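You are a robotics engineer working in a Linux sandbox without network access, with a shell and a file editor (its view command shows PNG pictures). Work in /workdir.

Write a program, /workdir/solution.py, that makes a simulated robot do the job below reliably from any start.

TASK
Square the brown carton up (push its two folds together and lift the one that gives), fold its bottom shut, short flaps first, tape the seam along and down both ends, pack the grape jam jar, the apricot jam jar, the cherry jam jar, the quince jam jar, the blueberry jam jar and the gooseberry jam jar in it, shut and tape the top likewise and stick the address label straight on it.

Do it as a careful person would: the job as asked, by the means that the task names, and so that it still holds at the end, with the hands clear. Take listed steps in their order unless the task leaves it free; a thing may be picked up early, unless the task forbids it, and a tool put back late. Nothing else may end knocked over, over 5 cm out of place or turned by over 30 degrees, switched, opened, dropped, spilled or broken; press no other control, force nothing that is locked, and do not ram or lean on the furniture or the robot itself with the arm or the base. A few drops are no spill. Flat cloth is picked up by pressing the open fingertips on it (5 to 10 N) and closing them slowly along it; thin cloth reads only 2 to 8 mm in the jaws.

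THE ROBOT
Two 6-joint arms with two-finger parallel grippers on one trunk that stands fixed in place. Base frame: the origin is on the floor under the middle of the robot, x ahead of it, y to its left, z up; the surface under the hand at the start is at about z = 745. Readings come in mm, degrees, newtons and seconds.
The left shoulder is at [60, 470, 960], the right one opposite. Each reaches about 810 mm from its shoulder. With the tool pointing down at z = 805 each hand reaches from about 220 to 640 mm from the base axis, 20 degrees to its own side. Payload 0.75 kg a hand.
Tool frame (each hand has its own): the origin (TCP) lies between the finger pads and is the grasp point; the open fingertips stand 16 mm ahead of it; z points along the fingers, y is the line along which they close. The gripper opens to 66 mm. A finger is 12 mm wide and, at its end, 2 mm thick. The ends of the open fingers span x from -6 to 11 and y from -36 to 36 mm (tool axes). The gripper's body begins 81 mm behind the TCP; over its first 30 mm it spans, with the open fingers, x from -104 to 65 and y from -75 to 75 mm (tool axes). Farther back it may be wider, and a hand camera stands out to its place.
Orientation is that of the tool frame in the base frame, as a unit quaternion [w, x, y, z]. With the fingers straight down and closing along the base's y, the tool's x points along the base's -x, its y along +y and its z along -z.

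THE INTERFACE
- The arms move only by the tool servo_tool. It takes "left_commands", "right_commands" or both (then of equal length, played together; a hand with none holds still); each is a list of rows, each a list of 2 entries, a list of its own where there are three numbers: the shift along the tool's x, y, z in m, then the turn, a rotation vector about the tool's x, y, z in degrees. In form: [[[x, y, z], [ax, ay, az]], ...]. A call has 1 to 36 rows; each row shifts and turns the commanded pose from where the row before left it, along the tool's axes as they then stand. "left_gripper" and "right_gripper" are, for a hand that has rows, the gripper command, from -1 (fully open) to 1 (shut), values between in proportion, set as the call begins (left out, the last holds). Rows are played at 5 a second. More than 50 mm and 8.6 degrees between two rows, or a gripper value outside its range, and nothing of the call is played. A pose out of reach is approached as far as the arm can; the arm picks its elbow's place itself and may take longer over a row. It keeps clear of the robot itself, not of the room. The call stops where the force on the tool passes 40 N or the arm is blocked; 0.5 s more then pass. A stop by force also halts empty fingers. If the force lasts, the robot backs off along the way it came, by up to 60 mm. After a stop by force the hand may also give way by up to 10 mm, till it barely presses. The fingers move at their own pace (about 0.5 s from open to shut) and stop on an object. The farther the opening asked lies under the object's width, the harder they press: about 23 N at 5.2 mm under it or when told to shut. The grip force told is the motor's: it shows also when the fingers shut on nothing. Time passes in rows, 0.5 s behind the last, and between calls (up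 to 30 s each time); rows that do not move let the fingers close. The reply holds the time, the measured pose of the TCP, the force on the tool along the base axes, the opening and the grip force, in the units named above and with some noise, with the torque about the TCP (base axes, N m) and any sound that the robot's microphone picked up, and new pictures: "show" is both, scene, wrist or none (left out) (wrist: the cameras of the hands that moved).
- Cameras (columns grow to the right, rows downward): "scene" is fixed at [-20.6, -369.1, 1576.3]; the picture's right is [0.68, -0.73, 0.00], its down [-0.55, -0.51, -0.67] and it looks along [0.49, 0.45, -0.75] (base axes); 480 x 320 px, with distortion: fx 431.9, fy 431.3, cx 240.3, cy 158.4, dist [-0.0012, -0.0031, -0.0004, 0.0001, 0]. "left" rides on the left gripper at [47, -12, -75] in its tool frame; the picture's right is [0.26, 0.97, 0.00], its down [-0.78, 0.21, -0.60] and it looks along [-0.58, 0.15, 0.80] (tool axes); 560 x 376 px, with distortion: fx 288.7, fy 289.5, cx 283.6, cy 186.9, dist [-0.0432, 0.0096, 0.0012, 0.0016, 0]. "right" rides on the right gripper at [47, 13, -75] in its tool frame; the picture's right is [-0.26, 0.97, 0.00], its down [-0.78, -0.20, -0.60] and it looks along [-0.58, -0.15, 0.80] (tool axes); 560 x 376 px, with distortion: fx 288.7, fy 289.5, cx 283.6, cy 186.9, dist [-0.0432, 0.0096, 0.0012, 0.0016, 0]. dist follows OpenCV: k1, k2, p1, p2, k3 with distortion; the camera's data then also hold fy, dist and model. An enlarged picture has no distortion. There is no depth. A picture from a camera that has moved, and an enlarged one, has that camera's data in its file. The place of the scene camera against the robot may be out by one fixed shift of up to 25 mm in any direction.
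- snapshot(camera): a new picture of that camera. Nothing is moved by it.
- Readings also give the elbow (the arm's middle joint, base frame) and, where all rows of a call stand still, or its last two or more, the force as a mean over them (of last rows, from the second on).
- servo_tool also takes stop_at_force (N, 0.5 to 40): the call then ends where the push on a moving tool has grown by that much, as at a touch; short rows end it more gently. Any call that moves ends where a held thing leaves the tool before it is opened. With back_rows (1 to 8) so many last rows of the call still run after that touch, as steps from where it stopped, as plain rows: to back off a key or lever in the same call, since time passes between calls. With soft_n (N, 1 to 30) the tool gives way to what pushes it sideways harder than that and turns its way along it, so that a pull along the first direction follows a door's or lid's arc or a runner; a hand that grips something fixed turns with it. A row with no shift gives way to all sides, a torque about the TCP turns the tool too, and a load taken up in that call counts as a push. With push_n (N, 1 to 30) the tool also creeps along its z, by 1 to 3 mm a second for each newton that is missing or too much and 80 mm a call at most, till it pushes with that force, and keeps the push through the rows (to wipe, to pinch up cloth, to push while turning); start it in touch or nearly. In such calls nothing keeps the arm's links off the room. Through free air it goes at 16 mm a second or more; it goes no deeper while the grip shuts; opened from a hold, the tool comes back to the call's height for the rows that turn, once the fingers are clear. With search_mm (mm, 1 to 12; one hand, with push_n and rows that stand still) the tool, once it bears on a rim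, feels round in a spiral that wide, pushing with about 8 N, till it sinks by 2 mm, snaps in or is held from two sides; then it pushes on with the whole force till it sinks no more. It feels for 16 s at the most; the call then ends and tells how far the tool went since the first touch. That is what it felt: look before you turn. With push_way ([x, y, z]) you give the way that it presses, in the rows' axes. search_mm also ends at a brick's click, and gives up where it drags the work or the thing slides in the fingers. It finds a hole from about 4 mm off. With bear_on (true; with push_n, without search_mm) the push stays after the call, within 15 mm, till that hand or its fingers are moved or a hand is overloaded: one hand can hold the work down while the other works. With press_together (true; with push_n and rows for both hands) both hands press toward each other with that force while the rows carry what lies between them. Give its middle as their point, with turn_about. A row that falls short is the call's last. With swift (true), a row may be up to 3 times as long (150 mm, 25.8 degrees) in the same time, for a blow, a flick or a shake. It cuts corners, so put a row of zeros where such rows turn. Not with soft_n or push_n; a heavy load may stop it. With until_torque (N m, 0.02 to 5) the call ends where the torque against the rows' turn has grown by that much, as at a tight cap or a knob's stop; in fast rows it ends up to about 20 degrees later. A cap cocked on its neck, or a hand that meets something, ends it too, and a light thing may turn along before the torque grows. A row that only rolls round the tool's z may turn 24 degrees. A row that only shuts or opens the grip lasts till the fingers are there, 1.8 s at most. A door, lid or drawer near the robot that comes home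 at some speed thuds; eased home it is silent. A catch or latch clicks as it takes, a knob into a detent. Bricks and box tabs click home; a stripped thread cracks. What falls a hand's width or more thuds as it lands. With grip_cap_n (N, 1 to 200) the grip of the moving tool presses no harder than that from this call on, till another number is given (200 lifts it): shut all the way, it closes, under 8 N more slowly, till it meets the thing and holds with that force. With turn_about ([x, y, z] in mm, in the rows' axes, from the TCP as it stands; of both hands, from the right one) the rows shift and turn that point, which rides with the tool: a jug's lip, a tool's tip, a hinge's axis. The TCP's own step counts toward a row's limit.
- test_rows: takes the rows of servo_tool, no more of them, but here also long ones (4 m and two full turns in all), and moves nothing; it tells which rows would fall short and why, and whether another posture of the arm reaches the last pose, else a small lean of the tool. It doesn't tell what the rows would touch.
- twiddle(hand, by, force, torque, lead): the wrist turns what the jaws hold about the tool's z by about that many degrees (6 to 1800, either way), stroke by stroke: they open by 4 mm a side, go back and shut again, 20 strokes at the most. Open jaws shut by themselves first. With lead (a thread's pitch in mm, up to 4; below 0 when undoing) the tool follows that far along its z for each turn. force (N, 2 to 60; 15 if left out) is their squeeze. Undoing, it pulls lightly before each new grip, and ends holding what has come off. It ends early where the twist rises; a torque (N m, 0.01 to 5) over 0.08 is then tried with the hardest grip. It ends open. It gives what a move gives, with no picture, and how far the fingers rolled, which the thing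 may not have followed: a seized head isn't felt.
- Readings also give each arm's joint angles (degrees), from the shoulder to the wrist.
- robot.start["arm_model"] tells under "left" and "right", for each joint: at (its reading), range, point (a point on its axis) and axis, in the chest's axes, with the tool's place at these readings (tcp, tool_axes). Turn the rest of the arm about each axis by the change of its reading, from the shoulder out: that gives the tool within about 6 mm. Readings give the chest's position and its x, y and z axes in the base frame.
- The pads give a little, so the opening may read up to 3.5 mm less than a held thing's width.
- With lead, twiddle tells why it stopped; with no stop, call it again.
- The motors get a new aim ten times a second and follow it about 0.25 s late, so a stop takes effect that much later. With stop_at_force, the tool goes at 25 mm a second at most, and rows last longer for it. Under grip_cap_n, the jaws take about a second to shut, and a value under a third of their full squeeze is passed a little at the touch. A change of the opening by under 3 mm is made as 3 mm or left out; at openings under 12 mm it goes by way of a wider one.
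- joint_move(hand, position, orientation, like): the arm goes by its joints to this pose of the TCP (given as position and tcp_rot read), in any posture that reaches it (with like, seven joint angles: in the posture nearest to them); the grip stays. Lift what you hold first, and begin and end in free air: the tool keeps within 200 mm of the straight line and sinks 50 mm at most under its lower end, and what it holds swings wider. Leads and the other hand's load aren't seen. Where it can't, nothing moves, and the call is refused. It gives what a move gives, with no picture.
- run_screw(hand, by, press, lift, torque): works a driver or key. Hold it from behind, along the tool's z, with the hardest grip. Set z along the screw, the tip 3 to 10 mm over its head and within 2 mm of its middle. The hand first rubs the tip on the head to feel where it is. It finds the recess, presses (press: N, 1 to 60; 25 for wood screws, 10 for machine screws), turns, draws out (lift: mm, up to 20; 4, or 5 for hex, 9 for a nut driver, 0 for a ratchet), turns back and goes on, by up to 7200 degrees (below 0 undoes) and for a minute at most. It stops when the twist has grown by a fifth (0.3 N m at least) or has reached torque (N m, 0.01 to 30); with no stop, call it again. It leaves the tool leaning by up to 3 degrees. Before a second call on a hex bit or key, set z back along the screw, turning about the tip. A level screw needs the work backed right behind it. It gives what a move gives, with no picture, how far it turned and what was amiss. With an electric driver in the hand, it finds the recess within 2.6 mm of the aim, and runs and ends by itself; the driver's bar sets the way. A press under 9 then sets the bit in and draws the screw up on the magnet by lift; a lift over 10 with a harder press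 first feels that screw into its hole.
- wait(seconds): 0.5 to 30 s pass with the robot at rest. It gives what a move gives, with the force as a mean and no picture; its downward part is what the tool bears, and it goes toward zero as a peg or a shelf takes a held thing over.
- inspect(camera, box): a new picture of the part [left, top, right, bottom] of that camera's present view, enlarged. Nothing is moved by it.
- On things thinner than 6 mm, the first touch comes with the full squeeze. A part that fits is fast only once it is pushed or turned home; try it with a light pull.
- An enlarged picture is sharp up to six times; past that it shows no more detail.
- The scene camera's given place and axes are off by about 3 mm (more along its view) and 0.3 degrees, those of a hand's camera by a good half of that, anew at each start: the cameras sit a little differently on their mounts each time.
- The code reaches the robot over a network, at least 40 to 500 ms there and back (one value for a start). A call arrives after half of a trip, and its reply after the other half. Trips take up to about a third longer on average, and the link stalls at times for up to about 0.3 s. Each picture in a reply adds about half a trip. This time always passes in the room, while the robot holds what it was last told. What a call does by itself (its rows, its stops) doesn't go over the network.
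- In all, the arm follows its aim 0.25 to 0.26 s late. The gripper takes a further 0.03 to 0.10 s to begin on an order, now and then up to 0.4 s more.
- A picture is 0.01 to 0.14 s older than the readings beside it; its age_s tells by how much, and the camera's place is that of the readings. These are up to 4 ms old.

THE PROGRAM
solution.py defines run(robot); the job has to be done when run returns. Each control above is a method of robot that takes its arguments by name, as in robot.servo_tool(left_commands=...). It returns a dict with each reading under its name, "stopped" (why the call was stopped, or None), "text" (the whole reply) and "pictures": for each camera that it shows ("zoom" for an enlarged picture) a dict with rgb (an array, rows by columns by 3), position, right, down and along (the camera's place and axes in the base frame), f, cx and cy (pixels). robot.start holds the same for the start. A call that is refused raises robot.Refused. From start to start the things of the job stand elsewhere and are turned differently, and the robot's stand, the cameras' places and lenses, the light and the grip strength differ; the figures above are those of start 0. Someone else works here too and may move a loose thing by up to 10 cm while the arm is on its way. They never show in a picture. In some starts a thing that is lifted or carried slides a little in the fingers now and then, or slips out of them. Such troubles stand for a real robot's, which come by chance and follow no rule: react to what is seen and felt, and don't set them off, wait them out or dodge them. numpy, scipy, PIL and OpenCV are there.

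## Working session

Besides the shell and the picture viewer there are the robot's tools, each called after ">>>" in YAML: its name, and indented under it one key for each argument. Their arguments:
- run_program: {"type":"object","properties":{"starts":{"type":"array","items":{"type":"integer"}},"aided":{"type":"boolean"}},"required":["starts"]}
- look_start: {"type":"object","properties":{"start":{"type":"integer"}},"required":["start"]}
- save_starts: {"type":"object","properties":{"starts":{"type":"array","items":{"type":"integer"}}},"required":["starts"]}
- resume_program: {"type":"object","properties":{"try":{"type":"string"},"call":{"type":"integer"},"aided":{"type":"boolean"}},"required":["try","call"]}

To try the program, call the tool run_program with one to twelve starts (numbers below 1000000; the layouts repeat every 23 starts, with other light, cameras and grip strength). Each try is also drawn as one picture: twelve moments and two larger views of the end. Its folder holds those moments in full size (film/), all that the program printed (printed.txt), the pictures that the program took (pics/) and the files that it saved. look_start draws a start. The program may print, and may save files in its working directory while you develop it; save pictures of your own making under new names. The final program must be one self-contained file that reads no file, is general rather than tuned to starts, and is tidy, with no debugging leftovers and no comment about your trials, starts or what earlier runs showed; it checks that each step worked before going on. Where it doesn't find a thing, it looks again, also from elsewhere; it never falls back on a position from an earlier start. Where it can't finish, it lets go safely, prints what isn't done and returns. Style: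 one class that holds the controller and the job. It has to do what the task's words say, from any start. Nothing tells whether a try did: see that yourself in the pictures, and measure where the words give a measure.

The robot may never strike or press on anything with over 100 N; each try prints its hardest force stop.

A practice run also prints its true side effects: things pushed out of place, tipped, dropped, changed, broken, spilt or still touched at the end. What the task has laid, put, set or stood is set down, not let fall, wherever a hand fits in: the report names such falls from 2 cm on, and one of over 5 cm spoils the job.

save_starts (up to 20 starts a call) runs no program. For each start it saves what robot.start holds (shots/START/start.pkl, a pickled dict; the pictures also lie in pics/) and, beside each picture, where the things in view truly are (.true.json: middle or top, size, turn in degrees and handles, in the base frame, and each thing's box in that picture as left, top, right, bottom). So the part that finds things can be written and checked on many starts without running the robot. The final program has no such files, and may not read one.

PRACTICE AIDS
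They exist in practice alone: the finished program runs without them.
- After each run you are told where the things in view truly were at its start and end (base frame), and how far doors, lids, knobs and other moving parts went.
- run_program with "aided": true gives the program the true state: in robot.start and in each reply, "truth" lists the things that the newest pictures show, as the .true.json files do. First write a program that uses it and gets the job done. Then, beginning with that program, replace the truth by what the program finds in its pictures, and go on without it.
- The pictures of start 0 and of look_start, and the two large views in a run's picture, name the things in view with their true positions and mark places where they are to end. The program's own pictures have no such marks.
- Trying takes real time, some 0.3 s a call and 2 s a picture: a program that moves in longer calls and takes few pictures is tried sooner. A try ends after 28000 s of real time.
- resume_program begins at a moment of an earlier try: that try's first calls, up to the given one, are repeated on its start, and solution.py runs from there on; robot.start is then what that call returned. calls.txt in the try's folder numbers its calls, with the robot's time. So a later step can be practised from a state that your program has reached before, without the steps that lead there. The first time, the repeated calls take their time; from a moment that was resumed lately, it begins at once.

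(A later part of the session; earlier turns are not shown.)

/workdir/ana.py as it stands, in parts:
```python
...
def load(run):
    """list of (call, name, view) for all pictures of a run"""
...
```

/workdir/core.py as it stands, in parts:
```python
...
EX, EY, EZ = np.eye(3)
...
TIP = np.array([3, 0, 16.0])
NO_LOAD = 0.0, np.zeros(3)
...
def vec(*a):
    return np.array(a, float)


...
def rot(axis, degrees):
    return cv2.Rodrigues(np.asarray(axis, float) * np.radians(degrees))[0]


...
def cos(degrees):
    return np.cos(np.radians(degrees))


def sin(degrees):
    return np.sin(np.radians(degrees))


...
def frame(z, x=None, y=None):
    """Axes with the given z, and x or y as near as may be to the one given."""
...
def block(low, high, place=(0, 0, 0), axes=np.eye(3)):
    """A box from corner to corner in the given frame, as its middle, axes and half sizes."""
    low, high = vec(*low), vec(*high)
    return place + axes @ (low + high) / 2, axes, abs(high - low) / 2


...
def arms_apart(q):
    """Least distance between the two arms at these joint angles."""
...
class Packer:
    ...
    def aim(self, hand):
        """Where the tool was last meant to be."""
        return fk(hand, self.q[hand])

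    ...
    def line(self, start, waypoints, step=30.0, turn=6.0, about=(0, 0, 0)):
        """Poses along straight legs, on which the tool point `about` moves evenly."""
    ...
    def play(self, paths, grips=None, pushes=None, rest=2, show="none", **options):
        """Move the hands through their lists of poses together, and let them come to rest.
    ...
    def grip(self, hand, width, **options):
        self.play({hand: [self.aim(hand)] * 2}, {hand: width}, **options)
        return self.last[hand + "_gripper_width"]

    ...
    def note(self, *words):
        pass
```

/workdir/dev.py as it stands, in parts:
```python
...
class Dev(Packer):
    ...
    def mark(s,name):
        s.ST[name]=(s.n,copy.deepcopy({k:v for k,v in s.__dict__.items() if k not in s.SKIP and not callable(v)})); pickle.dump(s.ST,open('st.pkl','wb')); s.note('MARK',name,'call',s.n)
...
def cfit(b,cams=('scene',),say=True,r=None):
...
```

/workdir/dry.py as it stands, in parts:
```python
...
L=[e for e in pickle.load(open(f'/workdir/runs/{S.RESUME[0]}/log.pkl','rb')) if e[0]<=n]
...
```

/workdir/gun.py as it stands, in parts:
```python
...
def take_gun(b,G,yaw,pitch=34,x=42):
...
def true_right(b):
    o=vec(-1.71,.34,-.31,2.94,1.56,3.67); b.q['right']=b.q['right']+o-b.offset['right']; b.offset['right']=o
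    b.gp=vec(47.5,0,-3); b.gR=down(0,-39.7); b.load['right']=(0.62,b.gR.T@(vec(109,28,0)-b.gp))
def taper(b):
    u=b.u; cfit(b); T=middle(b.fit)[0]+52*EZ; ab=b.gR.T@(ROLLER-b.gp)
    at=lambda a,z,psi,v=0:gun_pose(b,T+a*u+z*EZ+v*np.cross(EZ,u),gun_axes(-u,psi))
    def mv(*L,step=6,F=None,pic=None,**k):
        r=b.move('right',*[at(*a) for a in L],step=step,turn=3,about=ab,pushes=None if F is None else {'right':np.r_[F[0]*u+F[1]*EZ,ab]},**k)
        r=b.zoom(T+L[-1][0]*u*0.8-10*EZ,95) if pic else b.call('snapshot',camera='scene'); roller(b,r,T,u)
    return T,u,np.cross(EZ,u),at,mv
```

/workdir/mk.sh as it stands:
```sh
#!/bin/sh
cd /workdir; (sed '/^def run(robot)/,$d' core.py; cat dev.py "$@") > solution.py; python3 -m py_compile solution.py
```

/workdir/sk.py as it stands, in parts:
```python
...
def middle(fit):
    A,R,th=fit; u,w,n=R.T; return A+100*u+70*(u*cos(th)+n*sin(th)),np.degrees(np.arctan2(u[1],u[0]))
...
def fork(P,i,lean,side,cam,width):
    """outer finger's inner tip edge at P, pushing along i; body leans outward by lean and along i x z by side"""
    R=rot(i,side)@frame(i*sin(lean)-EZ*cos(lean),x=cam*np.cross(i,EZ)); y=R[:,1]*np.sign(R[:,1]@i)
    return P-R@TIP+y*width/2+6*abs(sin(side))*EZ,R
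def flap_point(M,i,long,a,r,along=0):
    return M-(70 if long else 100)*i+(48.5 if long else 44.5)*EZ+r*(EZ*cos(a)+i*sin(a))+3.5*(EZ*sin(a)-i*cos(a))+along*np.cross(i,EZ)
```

View /workdir/v/a.png

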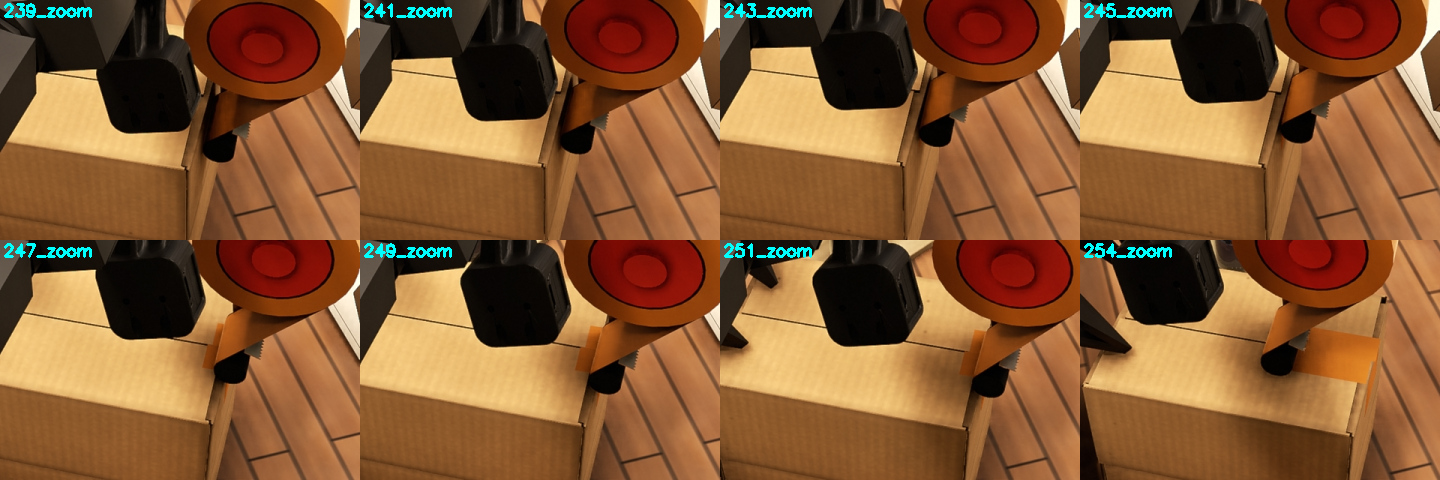

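```bash
cd /workdir
cat > e30.py <<'E'
RESUME=('061_start4','a')
def job(b):
    cfit(b); M,yaw=middle(b.fit); M=M-3.5*EZ; u=rot(EZ,yaw)@EX; v=np.cross(EZ,u); dry=hasattr(b,'dry')
    def go(step=12,grips=None,pushes=None,**L): return cfit(b,r=b.play({h:b.line(b.aim(h),P,step) for h,P in L.items()},grips,pushes,show='scene'))
    cam=-1 if (b.aim('left')[1][:,0]@EZ)*0+np.cross(b.aim('left')[1][:,1],u)[1]*0+(rot(u,-65)@b.aim('left')[1][:,1])@v<0 else 1
    def l(a,back=0,al=-70,lean=55):
        H=M+70*v+48.5*EZ; R=frame(u*sin(lean)-EZ*cos(lean),y=cam*v); p=1.75*v+al*u+32*EZ-R@TIP-back*R[:,2]; T=rot(u,a)
        return H+T@p,T@R
    f=lambda a,r,out=0,al=45:fork(flap_point(M,v,1,a,r)-out*v+al*u,v,30,0,-1,0)
    go(right=[f(70,52,0,-25),f(70,52,0,45),f(92,48)],pushes={'right':-10*EZ})
    go(left=[l(a) for a in (55,45,35)],pushes={'left':0*EZ}); b.grip('left',30); go(left=[l(30,70)])
    def s(a,r,out=0,al=-15,lean=50):
        R=frame(u*sin(lean)-EZ*cos(lean),y=cam*v); return flap_point(M,-v,1,a,r)+(out-33)*v+al*u-R@TIP+6*sin(lean)*EZ,R
    go(left=[s(0,95,5,-70),s(0,95,5)],grips={'left':66}); go(left=[s(10,55),s(30,52),s(45,48)]); go(left=[s(60,44),s(75,40),s(91,37)],pushes={'left':-25*EZ},step=6); b.note(round(arms_apart(b.q)))
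    go(right=[f(60,55),f(20,90,20)],pushes={'right':0*EZ}); b.M,b.u=M,u
    b.extra=[block((-104,-74,-120),(104,74,54),M,rot(EZ,-30))]; true_right(b); b.load['right']=NO_LOAD
    take_gun(b,vec(268,-425,774),-7); b.mark('g')
    T,u,v,at,mv=taper(b); p=-18
    b.go('right',at(135,50,p),at(135,-40,p),at(0,12,-25),at(-115,-50,-50)); mv((135,-38,p),step=15); b.mark('a')
E
./mk.sh sk.py gun.py e30.py && python3 dry.py
```

```text
         ~~~~~^^^
  File "/workdir/solution.py", line 853, in job
RuntimeError: the right hand can't reach its place

39 ; 0.0 ; 
```

```bash
cd /workdir; ls; wc -l *.py
```

```text
__pycache__
ana.py
bot.py
cal.pkl
cal1.py
cal2.py
cal3.py
cal4.py
cal5.py
cal6.py
cal7.py
core.py
dev.py
dry.py
e1.py
e10.py
e11.py
e12.py
e13.py
e14.py
e15.py
e16.py
e17.py
e18.py
e19.py
e2.py
e20.py
e21.py
e22.py
e23.py
e24.py
e25.py
e26.py
e27.py
e28.py
e29.py
e3.py
e30.py
e4.py
e5.py
e6.py
e7.py
e8.py
e9.py
fitk.py
gun.py
kin.py
lay.py
mk.sh
mont.py
mosaic.py
pics
runs
savecal.py
shots
show.sh
sk.py
solution.py
start0
t1.py
t2.py
t3.py
t4.py
t5.py
v
    27 ana.py
   110 bot.py
    47 cal1.py
    24 cal2.py
    46 cal3.py
    43 cal4.py
    25 cal5.py
    17 cal6.py
    25 cal7.py
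   566 core.py
   115 dev.py
    29 dry.py
    22 e1.py
    12 e10.py
    34 e11.py
    25 e12.py
    25 e13.py
    18 e14.py
    16 e15.py
    12 e16.py
    20 e17.py
    17 e18.py
    29 e19.py
    25 e2.py
    27 e20.py
    16 e21.py
    17 e22.py
    28 e23.py
    26 e24.py
    24 e25.py
    15 e26.py
    16 e27.py
    22 e28.py
    24 e29.py
     3 e3.py
    19 e30.py
    22 e4.py
    28 e5.py
    12 e6.py
     6 e7.py
    23 e8.py
     8 e9.py
    27 fitk.py
    37 gun.py
    45 kin.py
    22 lay.py
    16 mont.py
    23 mosaic.py
     5 savecal.py
   116 sk.py
   853 solution.py
    17 t1.py
    11 t2.py
    26 t3.py
     9 t4.py
     9 t5.py
  2881 total
```

```bash
cd /workdir; cat core.py
```

```text
"""Set up a flat carton, pack six jam jars in it, tape it shut and label it."""
import itertools

import cv2
import numpy as np
from scipy.optimize import least_squares
from scipy.spatial.transform import Rotation

HANDS = ("left", "right")
EX, EY, EZ = np.eye(3)
TABLE = 745.0

# The arm: its six joints leave out the third reading, which never moves.
SIDE = {"left": -1, "right": 1}
SHOULDER = {"left": np.array([60, 470, 960.0]), "right": np.array([60, -470, 960.0])}
LIMITS = np.array([[-175, 175], [-104, 70], [2, 178], [-175, 175], [-105, 126], [-175, 175.0]])
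UPPER_ARM, FOREARM, HAND, ELBOW_BEND = 305.94, 300.0, 199.7, 11.31
FRICTION = np.array([0.245, 0.19, 0.41, 0.09, 0.09, 0.26])
FRICTION_OF_LOAD = np.array([0, 0.37, 0, 0, 0, 0])
SOFTNESS = np.array([0.65, 0.169, 0.144, 0.58, 0.412, 0.93])
LEVERS = np.array([8, 8, 6, 3, 3.5, 0.8])
TIP = np.array([3, 0, 16.0])
NO_LOAD = 0.0, np.zeros(3)

# The carton's half sizes outside, and its board.
LONG, SHORT, HIGH, BOARD = 103.5, 73.5, 48.5, 3.5


def vec(*a):
    return np.array(a, float)


def unit(v):
    return np.asarray(v, float) / np.linalg.norm(v)


def rot(axis, degrees):
    return cv2.Rodrigues(np.asarray(axis, float) * np.radians(degrees))[0]


def rotvec(R):
    return Rotation.from_matrix(R).as_rotvec(degrees=True)


def cos(degrees):
    return np.cos(np.radians(degrees))


def sin(degrees):
    return np.sin(np.radians(degrees))


def wrap(degrees):
    return (degrees + 180) % 360 - 180


def frame(z, x=None, y=None):
    """Axes with the given z, and x or y as near as may be to the one given."""
    z = unit(z)
    if x is None:
        x = np.cross(y, z)
    x = unit(x - z * (z @ x))
    return np.c_[x, np.cross(z, x), z]


def down(yaw=0.0, pitch=0.0, roll=0.0):
    """Tool axes with the fingers down; a negative pitch leans them toward the yaw's way."""
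    return rot(EZ, yaw) @ rot(EY, pitch) @ rot(EX, roll) @ np.diag([-1.0, 1, -1])


def chain(hand, q):
    """Elbow, wrist, tool axes and joint axes at these joint angles."""
    s = SIDE[hand]
    R1 = rot(EZ, s * q[0])
    R3 = R1 @ rot(EY, q[1] + q[2])
    R4 = R3 @ rot(EZ, s * q[3])
    R = R4 @ rot(EY, q[4]) @ rot(EZ, s * q[5])
    elbow = SHOULDER[hand] + R1 @ rot(EY, q[1] + ELBOW_BEND) @ EZ * UPPER_ARM
    axes = np.array([s * EZ, R1[:, 1], R1[:, 1], s * R3[:, 2], R4[:, 1], s * R[:, 2]])
    return elbow, elbow + R3[:, 2] * FOREARM, R, axes


def fk(hand, q):
    _, wrist, R, _ = chain(hand, q)
    return wrist + R[:, 2] * HAND, R


def ik(hand, p, R, near=None, flip=0):
    """Joint angles for a pose: those nearest to `near`, else with the given wrist flip."""
    s = SIDE[hand]
    w = p - R[:, 2] * HAND - SHOULDER[hand]
    d = np.linalg.norm(w)
    if not 60 < d < UPPER_ARM + FOREARM - 1:
        return None
    q1 = np.degrees(np.arctan2(w[1], w[0]))
    lift = np.degrees(np.arccos((UPPER_ARM**2 + d * d - FOREARM**2) / (2 * UPPER_ARM * d)))
    bend = np.degrees(np.arccos((UPPER_ARM**2 + FOREARM**2 - d * d) / (2 * UPPER_ARM * FOREARM)))
    q2 = np.degrees(np.arctan2(np.hypot(w[0], w[1]), w[2])) - lift - ELBOW_BEND
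    q3 = 180 - bend + ELBOW_BEND
    M = (rot(EZ, q1) @ rot(EY, q2 + q3)).T @ R
    q4, q6 = np.degrees([np.arctan2(M[1, 2], M[0, 2]), np.arctan2(M[2, 1], -M[2, 0])])
    q5 = np.degrees(np.arccos(np.clip(M[2, 2], -1, 1)))
    both = [vec(s * q1, q2, q3, s * q4, q5, s * q6),
            vec(s * q1, q2, q3, s * wrap(q4 + 180), -q5, s * wrap(q6 + 180))]
    if near is None:
        return both[flip]
    return min((near + wrap(q - near) for q in both), key=lambda q: abs(q - near).sum())


def margin(q):
    """Degrees left to the nearest joint limit."""
    return -999.0 if q is None else min((q - LIMITS[:, 0]).min(), (LIMITS[:, 1] - q).min())


def sag(hand, q, load, push):
    """Degrees by which each joint gives way to gravity and to the tool's push.

    The load is a mass and its place in the tool; the push is a force in the base frame and its place in the tool.
    """
    elbow, wrist, R, axes = chain(hand, q)
    shoulder, weight = SHOULDER[hand], -9.81 * EZ
    forces = [((shoulder + elbow) / 2, 0.55 * weight), ((elbow + wrist) / 2, 0.78 * weight),
              (wrist + R @ vec(-9, 0, 95), 0.87 * weight), (wrist + R @ (load[1] + HAND * EZ), load[0] * weight),
              (wrist + R @ (push[3:] + HAND * EZ), -push[:3])]
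    places, forces = np.array(forces).transpose(1, 0, 2)
    pivots = zip([shoulder] * 2 + [elbow] + [wrist] * 3, (0, 0, 1, 2, 2, 2), axes)
    return SOFTNESS * [np.cross(places[k:] - pivot, forces[k:]).sum(0) @ axis for pivot, k, axis in pivots] / 1000


def carton_boxes(middle, axes, bottom=70.0, top=70.0):
    """The carton with its flaps standing out by so much; its x is the long way and its z goes to the top."""
    return [block((-LONG, -SHORT, -HIGH - bottom), (LONG, SHORT, HIGH + top), middle, axes)]


def block(low, high, place=(0, 0, 0), axes=np.eye(3)):
    """A box from corner to corner in the given frame, as its middle, axes and half sizes."""
    low, high = vec(*low), vec(*high)
    return place + axes @ (low + high) / 2, axes, abs(high - low) / 2


def skin(box, spacing=15.0):
    """Points all over the faces of a box."""
    middle, axes, half = box
    grid = np.stack(np.meshgrid(*[np.linspace(-1, 1, 2 + int(2 * h / spacing)) for h in half]), -1).reshape(-1, 3)
    return middle + (grid[abs(grid).max(1) == 1] * half) @ axes.T


def gaps(points, boxes):
    """Each point's distance from the nearest box; negative inside one."""
    out = np.full(len(points), 999.0)
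    for middle, axes, half in boxes:
        d = abs((points - middle) @ axes) - half
        out = np.minimum(out, np.sqrt((np.maximum(d, 0) ** 2).sum(1)) + np.minimum(d.max(1), 0))
    return out


# The gripper's body in the tool frame: rail, hand camera, depth camera and motor.
BODY = [block((-22, -75, -108), (22, 75, -81)), block((20, -28, -104), (65, 28, -76)),
        block((-104, -23, -147), (-40, 23, -103)), block((-42, -32, -200), (28, 32, -108))]
BODY_SKIN = np.concatenate([skin(box, 22) for box in BODY])
PLATFORM = block((-300, -700, 770), (188, 700, 845))


def finger_skin(width, start=0.0):
    """Points on the edges of both tapered fingers, from `start` mm behind their tips."""
    t = np.linspace(start, 90, 7)
    x, inner, outer = np.minimum(6 + 0.33 * t, 30), 0.09 * t, np.minimum(2 + 0.42 * t, 24)
    return np.concatenate([np.c_[TIP[0] + a * x, b * (width / 2 + y), TIP[2] - t]
                           for a in (-1, 1) for b in (-1, 1) for y in (inner, outer)])


def arm_shape(hand, q, width=66.0, start=0.0):
    """Points and radii that cover the gripper and the forearm."""
    elbow, wrist, R, _ = chain(hand, q)
    tool = wrist + (np.r_[BODY_SKIN, finger_skin(width, start)] + HAND * EZ) @ R.T
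    links = np.linspace(wrist, elbow, 9)
    return np.r_[tool, links], np.r_[np.zeros(len(tool)), np.full(len(links), 42.0)]


def clearance(hand, q, boxes, width=66.0, start=0.0):
    points, radii = arm_shape(hand, q, width, start)
    return (gaps(points, boxes) - radii).min()


def follow(hand, poses, q):
    """Joint angles along the poses, going on from q; None if one is out of reach."""
    out = []
    for p, R in poses:
        q = ik(hand, p, R, q)
        if q is None:
            return None
        out.append(q)
    return np.array(out)


def ease(hand, poses, boxes=(), width=66.0, start=0.0, q=None):
    """How well a path suits the arm (below 0: not at all), and its joint angles in the best posture."""
    best = -999.0, None
    for first in [q] if q is not None else [ik(hand, *poses[0], flip=f) for f in (0, 1)]:
        angles = None if first is None else follow(hand, poses, first)
        if angles is not None:
            value = min(2 * ((angles - LIMITS[:, 0]).min() - 6), 2 * ((LIMITS[:, 1] - angles).min() - 6),
                        2 * (abs(angles[:, 4]).min() - 10), 2 * (angles[:, 2].min() - 28))
            if value > best[0]:
                best = value, angles
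    if best[0] > -20 and len(boxes):
        best = min([best[0]] + [clearance(hand, q, boxes, width, start) - 4 for q in best[1]]), best[1]
    return best


def arms_apart(q):
    """Least distance between the two arms at these joint angles."""
    elbow, wrist, R, _ = chain("left", q["left"])
    p = wrist + HAND * R[:, 2]
    boxes = [(p + R @ middle, R, half) for middle, _, half in BODY]
    boxes += [block((-20, -45, -81), (20, 45, -20), p, R),
              block((-40, -40, -30), (40, 40, FOREARM), wrist, frame(elbow - wrist, x=EZ + 0.01))]
    return clearance("right", q["right"], boxes)


def project(view, points):
    """Pixels of base-frame points in a view; points behind the camera land far outside."""
    X = (np.asarray(points, float) - view["C"]) @ view["R"]
    z = np.maximum(X[..., 2], 1e-3)
    x, y = np.clip(X[..., 0] / z, -2, 2), np.clip(X[..., 1] / z, -2, 2)
    k1, k2, p1, p2, _ = view["dist"]
    r2 = x * x + y * y
    g = 1 + k1 * r2 + k2 * r2 * r2
    return np.stack([view["cx"] + view["f"] * (x * g + 2 * p1 * x * y + p2 * (r2 + 2 * x * x)),
                     view["cy"] + view["fy"] * (y * g + p1 * (r2 + 2 * y * y) + 2 * p2 * x * y)], -1)


def sample(image, pixels, nearest=False):
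    """The image's values at an array of pixels; zero outside."""
    u = np.asarray(pixels, np.float32)
    flat = u if u.ndim == 3 else u.reshape(1, -1, 2)
    out = cv2.remap(image, flat[..., 0], flat[..., 1], cv2.INTER_NEAREST if nearest else cv2.INTER_LINEAR)
    return out.reshape(u.shape[:-1] + image.shape[2:])


class Packer:
    """The controller of both arms, the camera work and the job."""

    def __init__(self, robot):
        self.robot = robot
        self.last = robot.start
        self.offset = {h: np.zeros(6) for h in HANDS}
        self.mount = {h: np.zeros(6) for h in HANDS}
        self.load = {h: NO_LOAD for h in HANDS}
        self.held = {h: () for h in HANDS}
        self.command, self.q, self.slack, self.push = {}, {}, {}, {}
        for hand in HANDS:
            self.resync(hand)

    # ------------------------------------------------------------------ arm control

    def call(self, tool, **arguments):
        reply = getattr(self.robot, tool)(**arguments)
        if "left_position" in reply:
            self.last = reply
        return reply

    def read_joints(self, hand):
        return np.delete(np.array(self.last[hand + "_joint angles"], float), 2)

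    def read_pose(self, hand):
        w, x, y, z = self.last[hand + "_tcp_rot"]
        return vec(*self.last[hand + "_position"]), Rotation.from_quat([x, y, z, w]).as_matrix()

    def measured(self, hand):
        """Where the tool truly is."""
        return fk(hand, self.read_joints(hand) + self.offset[hand])

    def aim(self, hand):
        """Where the tool was last meant to be."""
        return fk(hand, self.q[hand])

    def resync(self, hand):
        """Take the present pose as the commanded one, as the robot does after a stop."""
        self.command[hand] = self.read_pose(hand)
        self.q[hand] = self.read_joints(hand) + self.offset[hand]
        self.slack[hand], self.push[hand] = np.zeros(6), np.r_[0, 0, 0, TIP]

    def motor_pose(self, hand, q, slack):
        """The pose to command so that the soft joints come to q against gravity, friction and the push."""
        give = sag(hand, q, self.load[hand], self.push[hand])
        return fk(hand, q - give + (FRICTION + FRICTION_OF_LOAD * abs(give)) * slack - self.offset[hand])

    def line(self, start, waypoints, step=30.0, turn=6.0, about=(0, 0, 0)):
        """Poses along straight legs, on which the tool point `about` moves evenly."""
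        (p0, R0), poses = start, []
        for p, R in waypoints:
            R = R0 if R is None else R
            v, a, b = rotvec(R0.T @ R), p0 + R0 @ about, p + R @ about
            n = int(np.ceil(max(1, np.linalg.norm(p - p0) / step, np.linalg.norm(v) / turn)))
            for t in np.arange(1, n + 1) / n:
                Rt = R0 @ rot(v, t)
                poses.append((a + (b - a) * t - Rt @ about, Rt))
            p0, R0 = p, R
        return poses

    def track(self, hand, poses, q):
        """Joint angles along the poses, going on from q; None if one is out of reach."""
        out = []
        for p, R in poses:
            q = ik(hand, p, R, q)
            if q is None or margin(q - self.offset[hand]) < 1.5:
                return None
            out.append(q)
        return out

    def play(self, paths, grips=None, pushes=None, rest=2, show="none", **options):
        """Move the hands through their lists of poses together, and let them come to rest.

        On the way each hand's push goes over to the one given: a force and, if not the fingertips, its place.
        """
        count = max(len(poses) for poses in paths.values())
        plans = {}
        for hand, poses in paths.items():
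            angles = self.track(hand, poses, self.q[hand])
            if angles is None:
                raise RuntimeError(f"the {hand} hand can't reach its place")
            angles = [self.q[hand]] + angles
            angles += angles[-1:] * (count + rest - len(poses))
            slack, plans[hand], old = self.slack[hand], [], self.push[hand]
            new = np.r_[(pushes or {}).get(hand, old), TIP][:6]
            for k, (before, q) in enumerate(zip(angles, angles[1:])):
                slack = np.clip(slack + (q - before) / 0.15, -1, 1)
                plans[hand].append((q, slack, old + (new - old) * min(1, (k + 1) / count)))
            if rest:
                plans[hand].append((angles[-1], np.zeros(6), new))
        total = len(plans[hand])
        for first in range(0, total, 36):
            arguments = dict(options, show=show if first + 36 >= total else "none")
            for hand, plan in plans.items():
                rows = []
                for self.q[hand], self.slack[hand], self.push[hand] in plan[first:first + 36]:
                    (p0, R0), (p, R) = self.command[hand], self.motor_pose(hand, self.q[hand], self.slack[hand])
                    rows.append([(R0.T @ (p - p0) / 1000).tolist(), rotvec(R0.T @ R).tolist()])
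                    self.command[hand] = p, R
                arguments[hand + "_commands"] = rows
                if grips and hand in grips:
                    arguments[hand + "_gripper"] = float(1 - np.clip(grips[hand], 0, 66) / 33)
            reply = self.call("servo_tool", **arguments)
            short = [hand for hand in paths if f"{hand} hand out of reach" in reply["text"]]
            if reply["stopped"] or short:
                for hand in paths if reply["stopped"] else short:
                    self.resync(hand)
                break
        return reply

    def move(self, hand, *waypoints, step=30.0, turn=6.0, about=(0, 0, 0), grip=None, **options):
        poses = self.line(self.aim(hand), waypoints, step, turn, about)
        return self.play({hand: poses}, None if grip is None else {hand: grip}, **options)

    def shift(self, hand, by, **options):
        return self.move(hand, (self.aim(hand)[0] + by, None), **options)

    def grip(self, hand, width, **options):
        self.play({hand: [self.aim(hand)] * 2}, {hand: width}, **options)
        return self.last[hand + "_gripper_width"]

    def settle(self, hand, within=1.2):
        """In free air, close up on the aim."""
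        for _ in range(5):
            if np.linalg.norm(self.measured(hand)[0] - self.aim(hand)[0]) < within:
                return
            error = self.q[hand] - self.read_joints(hand) - self.offset[hand]
            self.slack[hand] = np.sign(error) * (abs(error) * LEVERS > within / 4)
            self.play({hand: [self.aim(hand)]})

    def swing(self, hand, q):
        """Go straight to these joint angles, by the joints."""
        self.push[hand] = np.r_[0, 0, 0, TIP]
        position, axes = self.motor_pose(hand, q, 0)
        x, y, z, w = Rotation.from_matrix(axes).as_quat().tolist()
        reply = self.call("joint_move", hand=hand, position=position.tolist(), orientation=[w, x, y, z],
                          like=np.insert(q - self.offset[hand], 2, 0).tolist())
        self.command[hand], self.q[hand], self.slack[hand] = (position, axes), q, np.zeros(6)
        if reply["stopped"]:
            self.resync(hand)
        return reply

    def room(self, hand, q, boxes):
        """Distance of the arm and its load from the boxes and from the other arm."""
        room = min(clearance(hand, q, boxes), arms_apart({**self.q, hand: q}))
        if len(self.held[hand]):
            p, R = fk(hand, q)
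            room = min(room, gaps(p + self.held[hand] @ R.T, boxes).min())
        return room

    def route(self, hand, goal):
        """Joint angles by way of which the arm gets to the goal through free air."""
        start, boxes = self.q[hand], self.obstacles()
        ends = [(q, self.room(hand, q, boxes)) for q in (start, goal)]

        def free(a, b):
            for q in np.linspace(a, b, 3 + int(abs(b - a).max() / 4))[1:-1]:
                need = min([30] + [room - 3 + 0.5 * abs(q - end).max() for end, room in ends])
                if self.room(hand, q, boxes) < need:
                    return False
            return True

        def exits(q):
            p, R = fk(hand, q)
            ways = [ik(hand, p + up * EZ - back * R[:, 2], R, q) for up, back in ((70, 0), (50, 50), (150, 0), (130, 80))]
            return [[]] + [[way] for way in ways if margin(way) > 6 and free(q, way)]

        random = np.random.default_rng(0)
        pairs = sorted(itertools.product(exits(start), exits(goal)), key=lambda pair: len(pair[0] + pair[1]))
        for attempt in range(len(pairs) + 400):
            out, back = pairs[attempt % len(pairs)]
            between = []
            if attempt >= len(pairs):
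                share = random.random(6) if attempt % 2 else random.random()
                q = start + (goal - start) * share + random.normal([0, -15, -10, 0, 0, 0], [15, 15, 15, 20, 20, 20])
                if margin(q) < 8 or abs(q[4]) < 12 or q[2] < 30:
                    continue
                between = [q]
            legs = (out or [start]) + between + (back or [goal])
            if all(free(a, b) for a, b in zip(legs, legs[1:])):
                return out + between + back + [goal]
        raise RuntimeError(f"the {hand} arm finds no free way")

    def travel(self, hand, goal):
        """Go through free air to these joint angles; a leg that is refused is halved."""
        legs = self.route(hand, goal)
        while legs:
            try:
                self.swing(hand, legs[0])
                legs.pop(0)
            except self.robot.Refused:
                if abs(legs[0] - self.q[hand]).max() < 8:
                    raise RuntimeError(f"the {hand} arm finds no free way") from None
                legs.insert(0, (legs[0] + self.q[hand]) / 2)

    def go(self, hand, *poses):
        """Travel to the first pose, in the posture that suits all of them best."""
        value, angles = ease(hand, self.line(poses[0], poses))
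        if value < -10:
            raise RuntimeError(f"the {hand} hand can't reach its place")
        self.travel(hand, angles[0])

    # ------------------------------------------------------------------ cameras

    def view(self, picture, hand=None):
        """A picture with its camera's data; a hand's camera is put where it truly is."""
        axes = np.array([picture["right"], picture["down"], picture["along"]], float).T
        view = {"rgb": picture["rgb"], "hand": hand, "f": picture["f"], "fy": picture.get("fy", picture["f"]),
                "cx": picture["cx"], "cy": picture["cy"], "dist": picture.get("dist", (0,) * 5),
                "C": vec(*picture["position"]), "R": Rotation.from_matrix(axes).as_matrix()}
        if hand:
            p, R = self.read_pose(hand)
            view["q"] = ik(hand, p, R, self.read_joints(hand))
            view["in_tool"] = (view["C"] - p) @ R, R.T @ view["R"]
            view["clear"] = self.clear_of_fingers(view["rgb"])
            view["C"], view["R"] = self.camera_pose(view, self.offset[hand], self.mount[hand])
        return view

    def camera_pose(self, view, offset, mount):
        p, R = fk(view["hand"], view["q"] + offset)
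        place, axes = view["in_tool"]
        return p + R @ (place + mount[:3]), R @ rot(mount[3:], 1) @ axes

    def clear_of_fingers(self, rgb):
        """Mask of a hand's picture without the large black shapes at its lower rim."""
        level = cv2.GaussianBlur(rgb.max(2), (0, 0), 1.5)
        dark = (level < 0.27 * np.percentile(level, 85)).astype(np.uint8)
        dark = cv2.morphologyEx(dark, cv2.MORPH_OPEN, np.ones((5, 5)))
        _, parts = cv2.connectedComponents(dark)
        rim = np.r_[parts[-1], parts[110:, 0], parts[110:, -1]]
        fingers = np.isin(parts, rim[rim > 0]).astype(np.uint8)
        return cv2.erode(1 - fingers, np.ones((7, 7)), borderValue=0)

    # ------------------------------------------------------------------ survey and calibration

    def survey(self):
        """Pictures of the whole table from both hands, in varied postures."""
        stations = [(330, 440, 1090, 0, 0), (470, 480, 1090, -45, 8), (400, 400, 1100, -100, 5),
                    (300, 330, 1060, -10, -12), (400, 260, 1080, 35, 12), (330, 190, 1050, 95, 0),
                    (370, 170, 1010, 125, 12), (300, 230, 1090, 60, -10)]
        views = [self.view(self.robot.start["pictures"][h], h) for h in HANDS]
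        for k, (x, y, z, yaw, pitch) in enumerate(stations):
            paths = {}
            for hand, s in SIDE.items():
                pose = vec(x, -s * y, z), down(s * yaw, pitch)
                paths[hand] = self.line(self.aim(hand), [pose], 36, 6.5)
            reply = self.play(paths, {h: 66 for h in HANDS}, show="wrist")
            views += [self.view(reply["pictures"][h], h) for h in HANDS]
        return views

    def table_features(self, view):
        """SIFT features of the view laid flat on the table: places, rays and descriptors."""
        cell, height = 1.25, TABLE + 5
        x, y = np.meshgrid(np.arange(170, 900, cell), np.arange(-750, 750, cell))
        plane = np.stack([x, y, np.full_like(x, height)], -1)
        pixels = project(view, plane)
        flat = sample(cv2.cvtColor(view["rgb"], cv2.COLOR_RGB2GRAY), pixels)
        mask = sample(cv2.erode(view["clear"], np.ones((7, 7))), pixels, nearest=True)
        mask[np.linalg.norm(plane - view["C"], axis=-1) > 2.0 * (view["C"][2] - TABLE)] = 0
        sift = cv2.SIFT_create(contrastThreshold=0.01, edgeThreshold=12)
        keys = {(round(k.pt[0]), round(k.pt[1])): k for k in sift.detect(flat, mask) if k.size > 3}
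        for key in keys.values():
            key.angle = 0
        keys, descriptors = sift.compute(flat, list(keys.values()))
        if len(keys) < 10:
            return None
        places = np.array([[170 + k.pt[0] * cell, -750 + k.pt[1] * cell, height] for k in keys])
        return places, (places - view["C"]) @ view["R"], np.sqrt(descriptors / descriptors.sum(1, keepdims=True))

    def match_features(self, one, other):
        distance = np.sqrt(np.maximum(2 - 2 * one[2] @ other[2].T, 0))
        distance[np.linalg.norm(one[0][:, None] - other[0], axis=2) > 95] = 2
        best, two = distance.argmin(1), np.partition(distance, 1, axis=1)
        mutual = distance.argmin(0)[best] == np.arange(len(best))
        i = np.flatnonzero(mutual & (two[:, 0] < np.minimum(0.85 * two[:, 1], 0.55)))
        if len(i) >= 10:
            _, inliers = cv2.findHomography(one[0][i, :2], other[0][best[i], :2], cv2.RANSAC, 2.5)
            if inliers is not None and inliers.sum() >= 10:
                i = i[inliers[:, 0] > 0][:80]
                return one[1][i], other[1][best[i]]
        return None

    def calibrate(self, views):
        """Find the joints' zero errors and the cameras' seats that make all views agree on the table."""
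        features = [self.table_features(v) for v in views]
        pairs, rays = [], []
        for a in range(len(views)):
            for b in range(a):
                found = features[a] and features[b] and self.match_features(features[a], features[b])
                if found:
                    pairs += [(a, b)] * len(found[0])
                    rays.append(np.stack(found, 1))
        if len(pairs) < 200:
            return False
        pairs, rays = np.array(pairs), np.concatenate(rays)
        spread = np.tile([1.5, 0.4, 0.4, 3, 3, 3, 1.7, 1.7, 1.7, 0.17, 0.17, 0.17], 2)

        def misfit(x):
            x = dict(zip(HANDS, x.reshape(2, 2, 6)))
            C, R = (np.array(a)[pairs] for a in zip(*[self.camera_pose(v, *x[v["hand"]]) for v in views]))
            ways = np.einsum("nkij,nkj->nki", R, rays)
            ways /= -ways[..., 2:]
            gap, parallax = (a[:, 0, :2] - a[:, 1, :2] for a in (C + ways * (C[..., 2:] - TABLE), ways))
            size = np.linalg.norm(parallax, axis=1) + 1e-6
            across = (gap[:, 0] * parallax[:, 1] - gap[:, 1] * parallax[:, 0]) / size
            along = (gap * parallax).sum(1) / size
            on_carton = along - 11.5 * size
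            return np.r_[across, np.where(abs(on_carton) < 0.5 * abs(along), on_carton, along)]

        x = np.ravel([(self.offset[h], self.mount[h]) for h in HANDS])
        for scale in (30, 15, 8, 4, 2, 1.5, 1, 1, 0.8, 0.8, 0.8, 0.8):
            r = misfit(x)
            J = np.array([misfit(x + d) - r for d in np.eye(24) * 1e-3]).T.clip(-0.05, 0.05) / 1e-3
            weight = 0.1 / (scale**2 + r * r)
            x = x - np.linalg.solve(J.T @ (J * weight[:, None]) + np.diag(spread**-2), J.T @ (weight * r) + x / spread**2)
        for hand, (offset, mount) in zip(HANDS, x.reshape(2, 2, 6)):
            self.q[hand] = self.q[hand] + offset - self.offset[hand]
            self.offset[hand], self.mount[hand] = offset, mount
        for view in views:
            view["C"], view["R"] = self.camera_pose(view, self.offset[view["hand"]], self.mount[view["hand"]])
        self.note("calibrated", len(pairs), np.median(abs(misfit(x))), x.reshape(2, 12).round(2).tolist())
        return np.median(abs(misfit(x))) < 1.2

    def note(self, *words):
        pass
```

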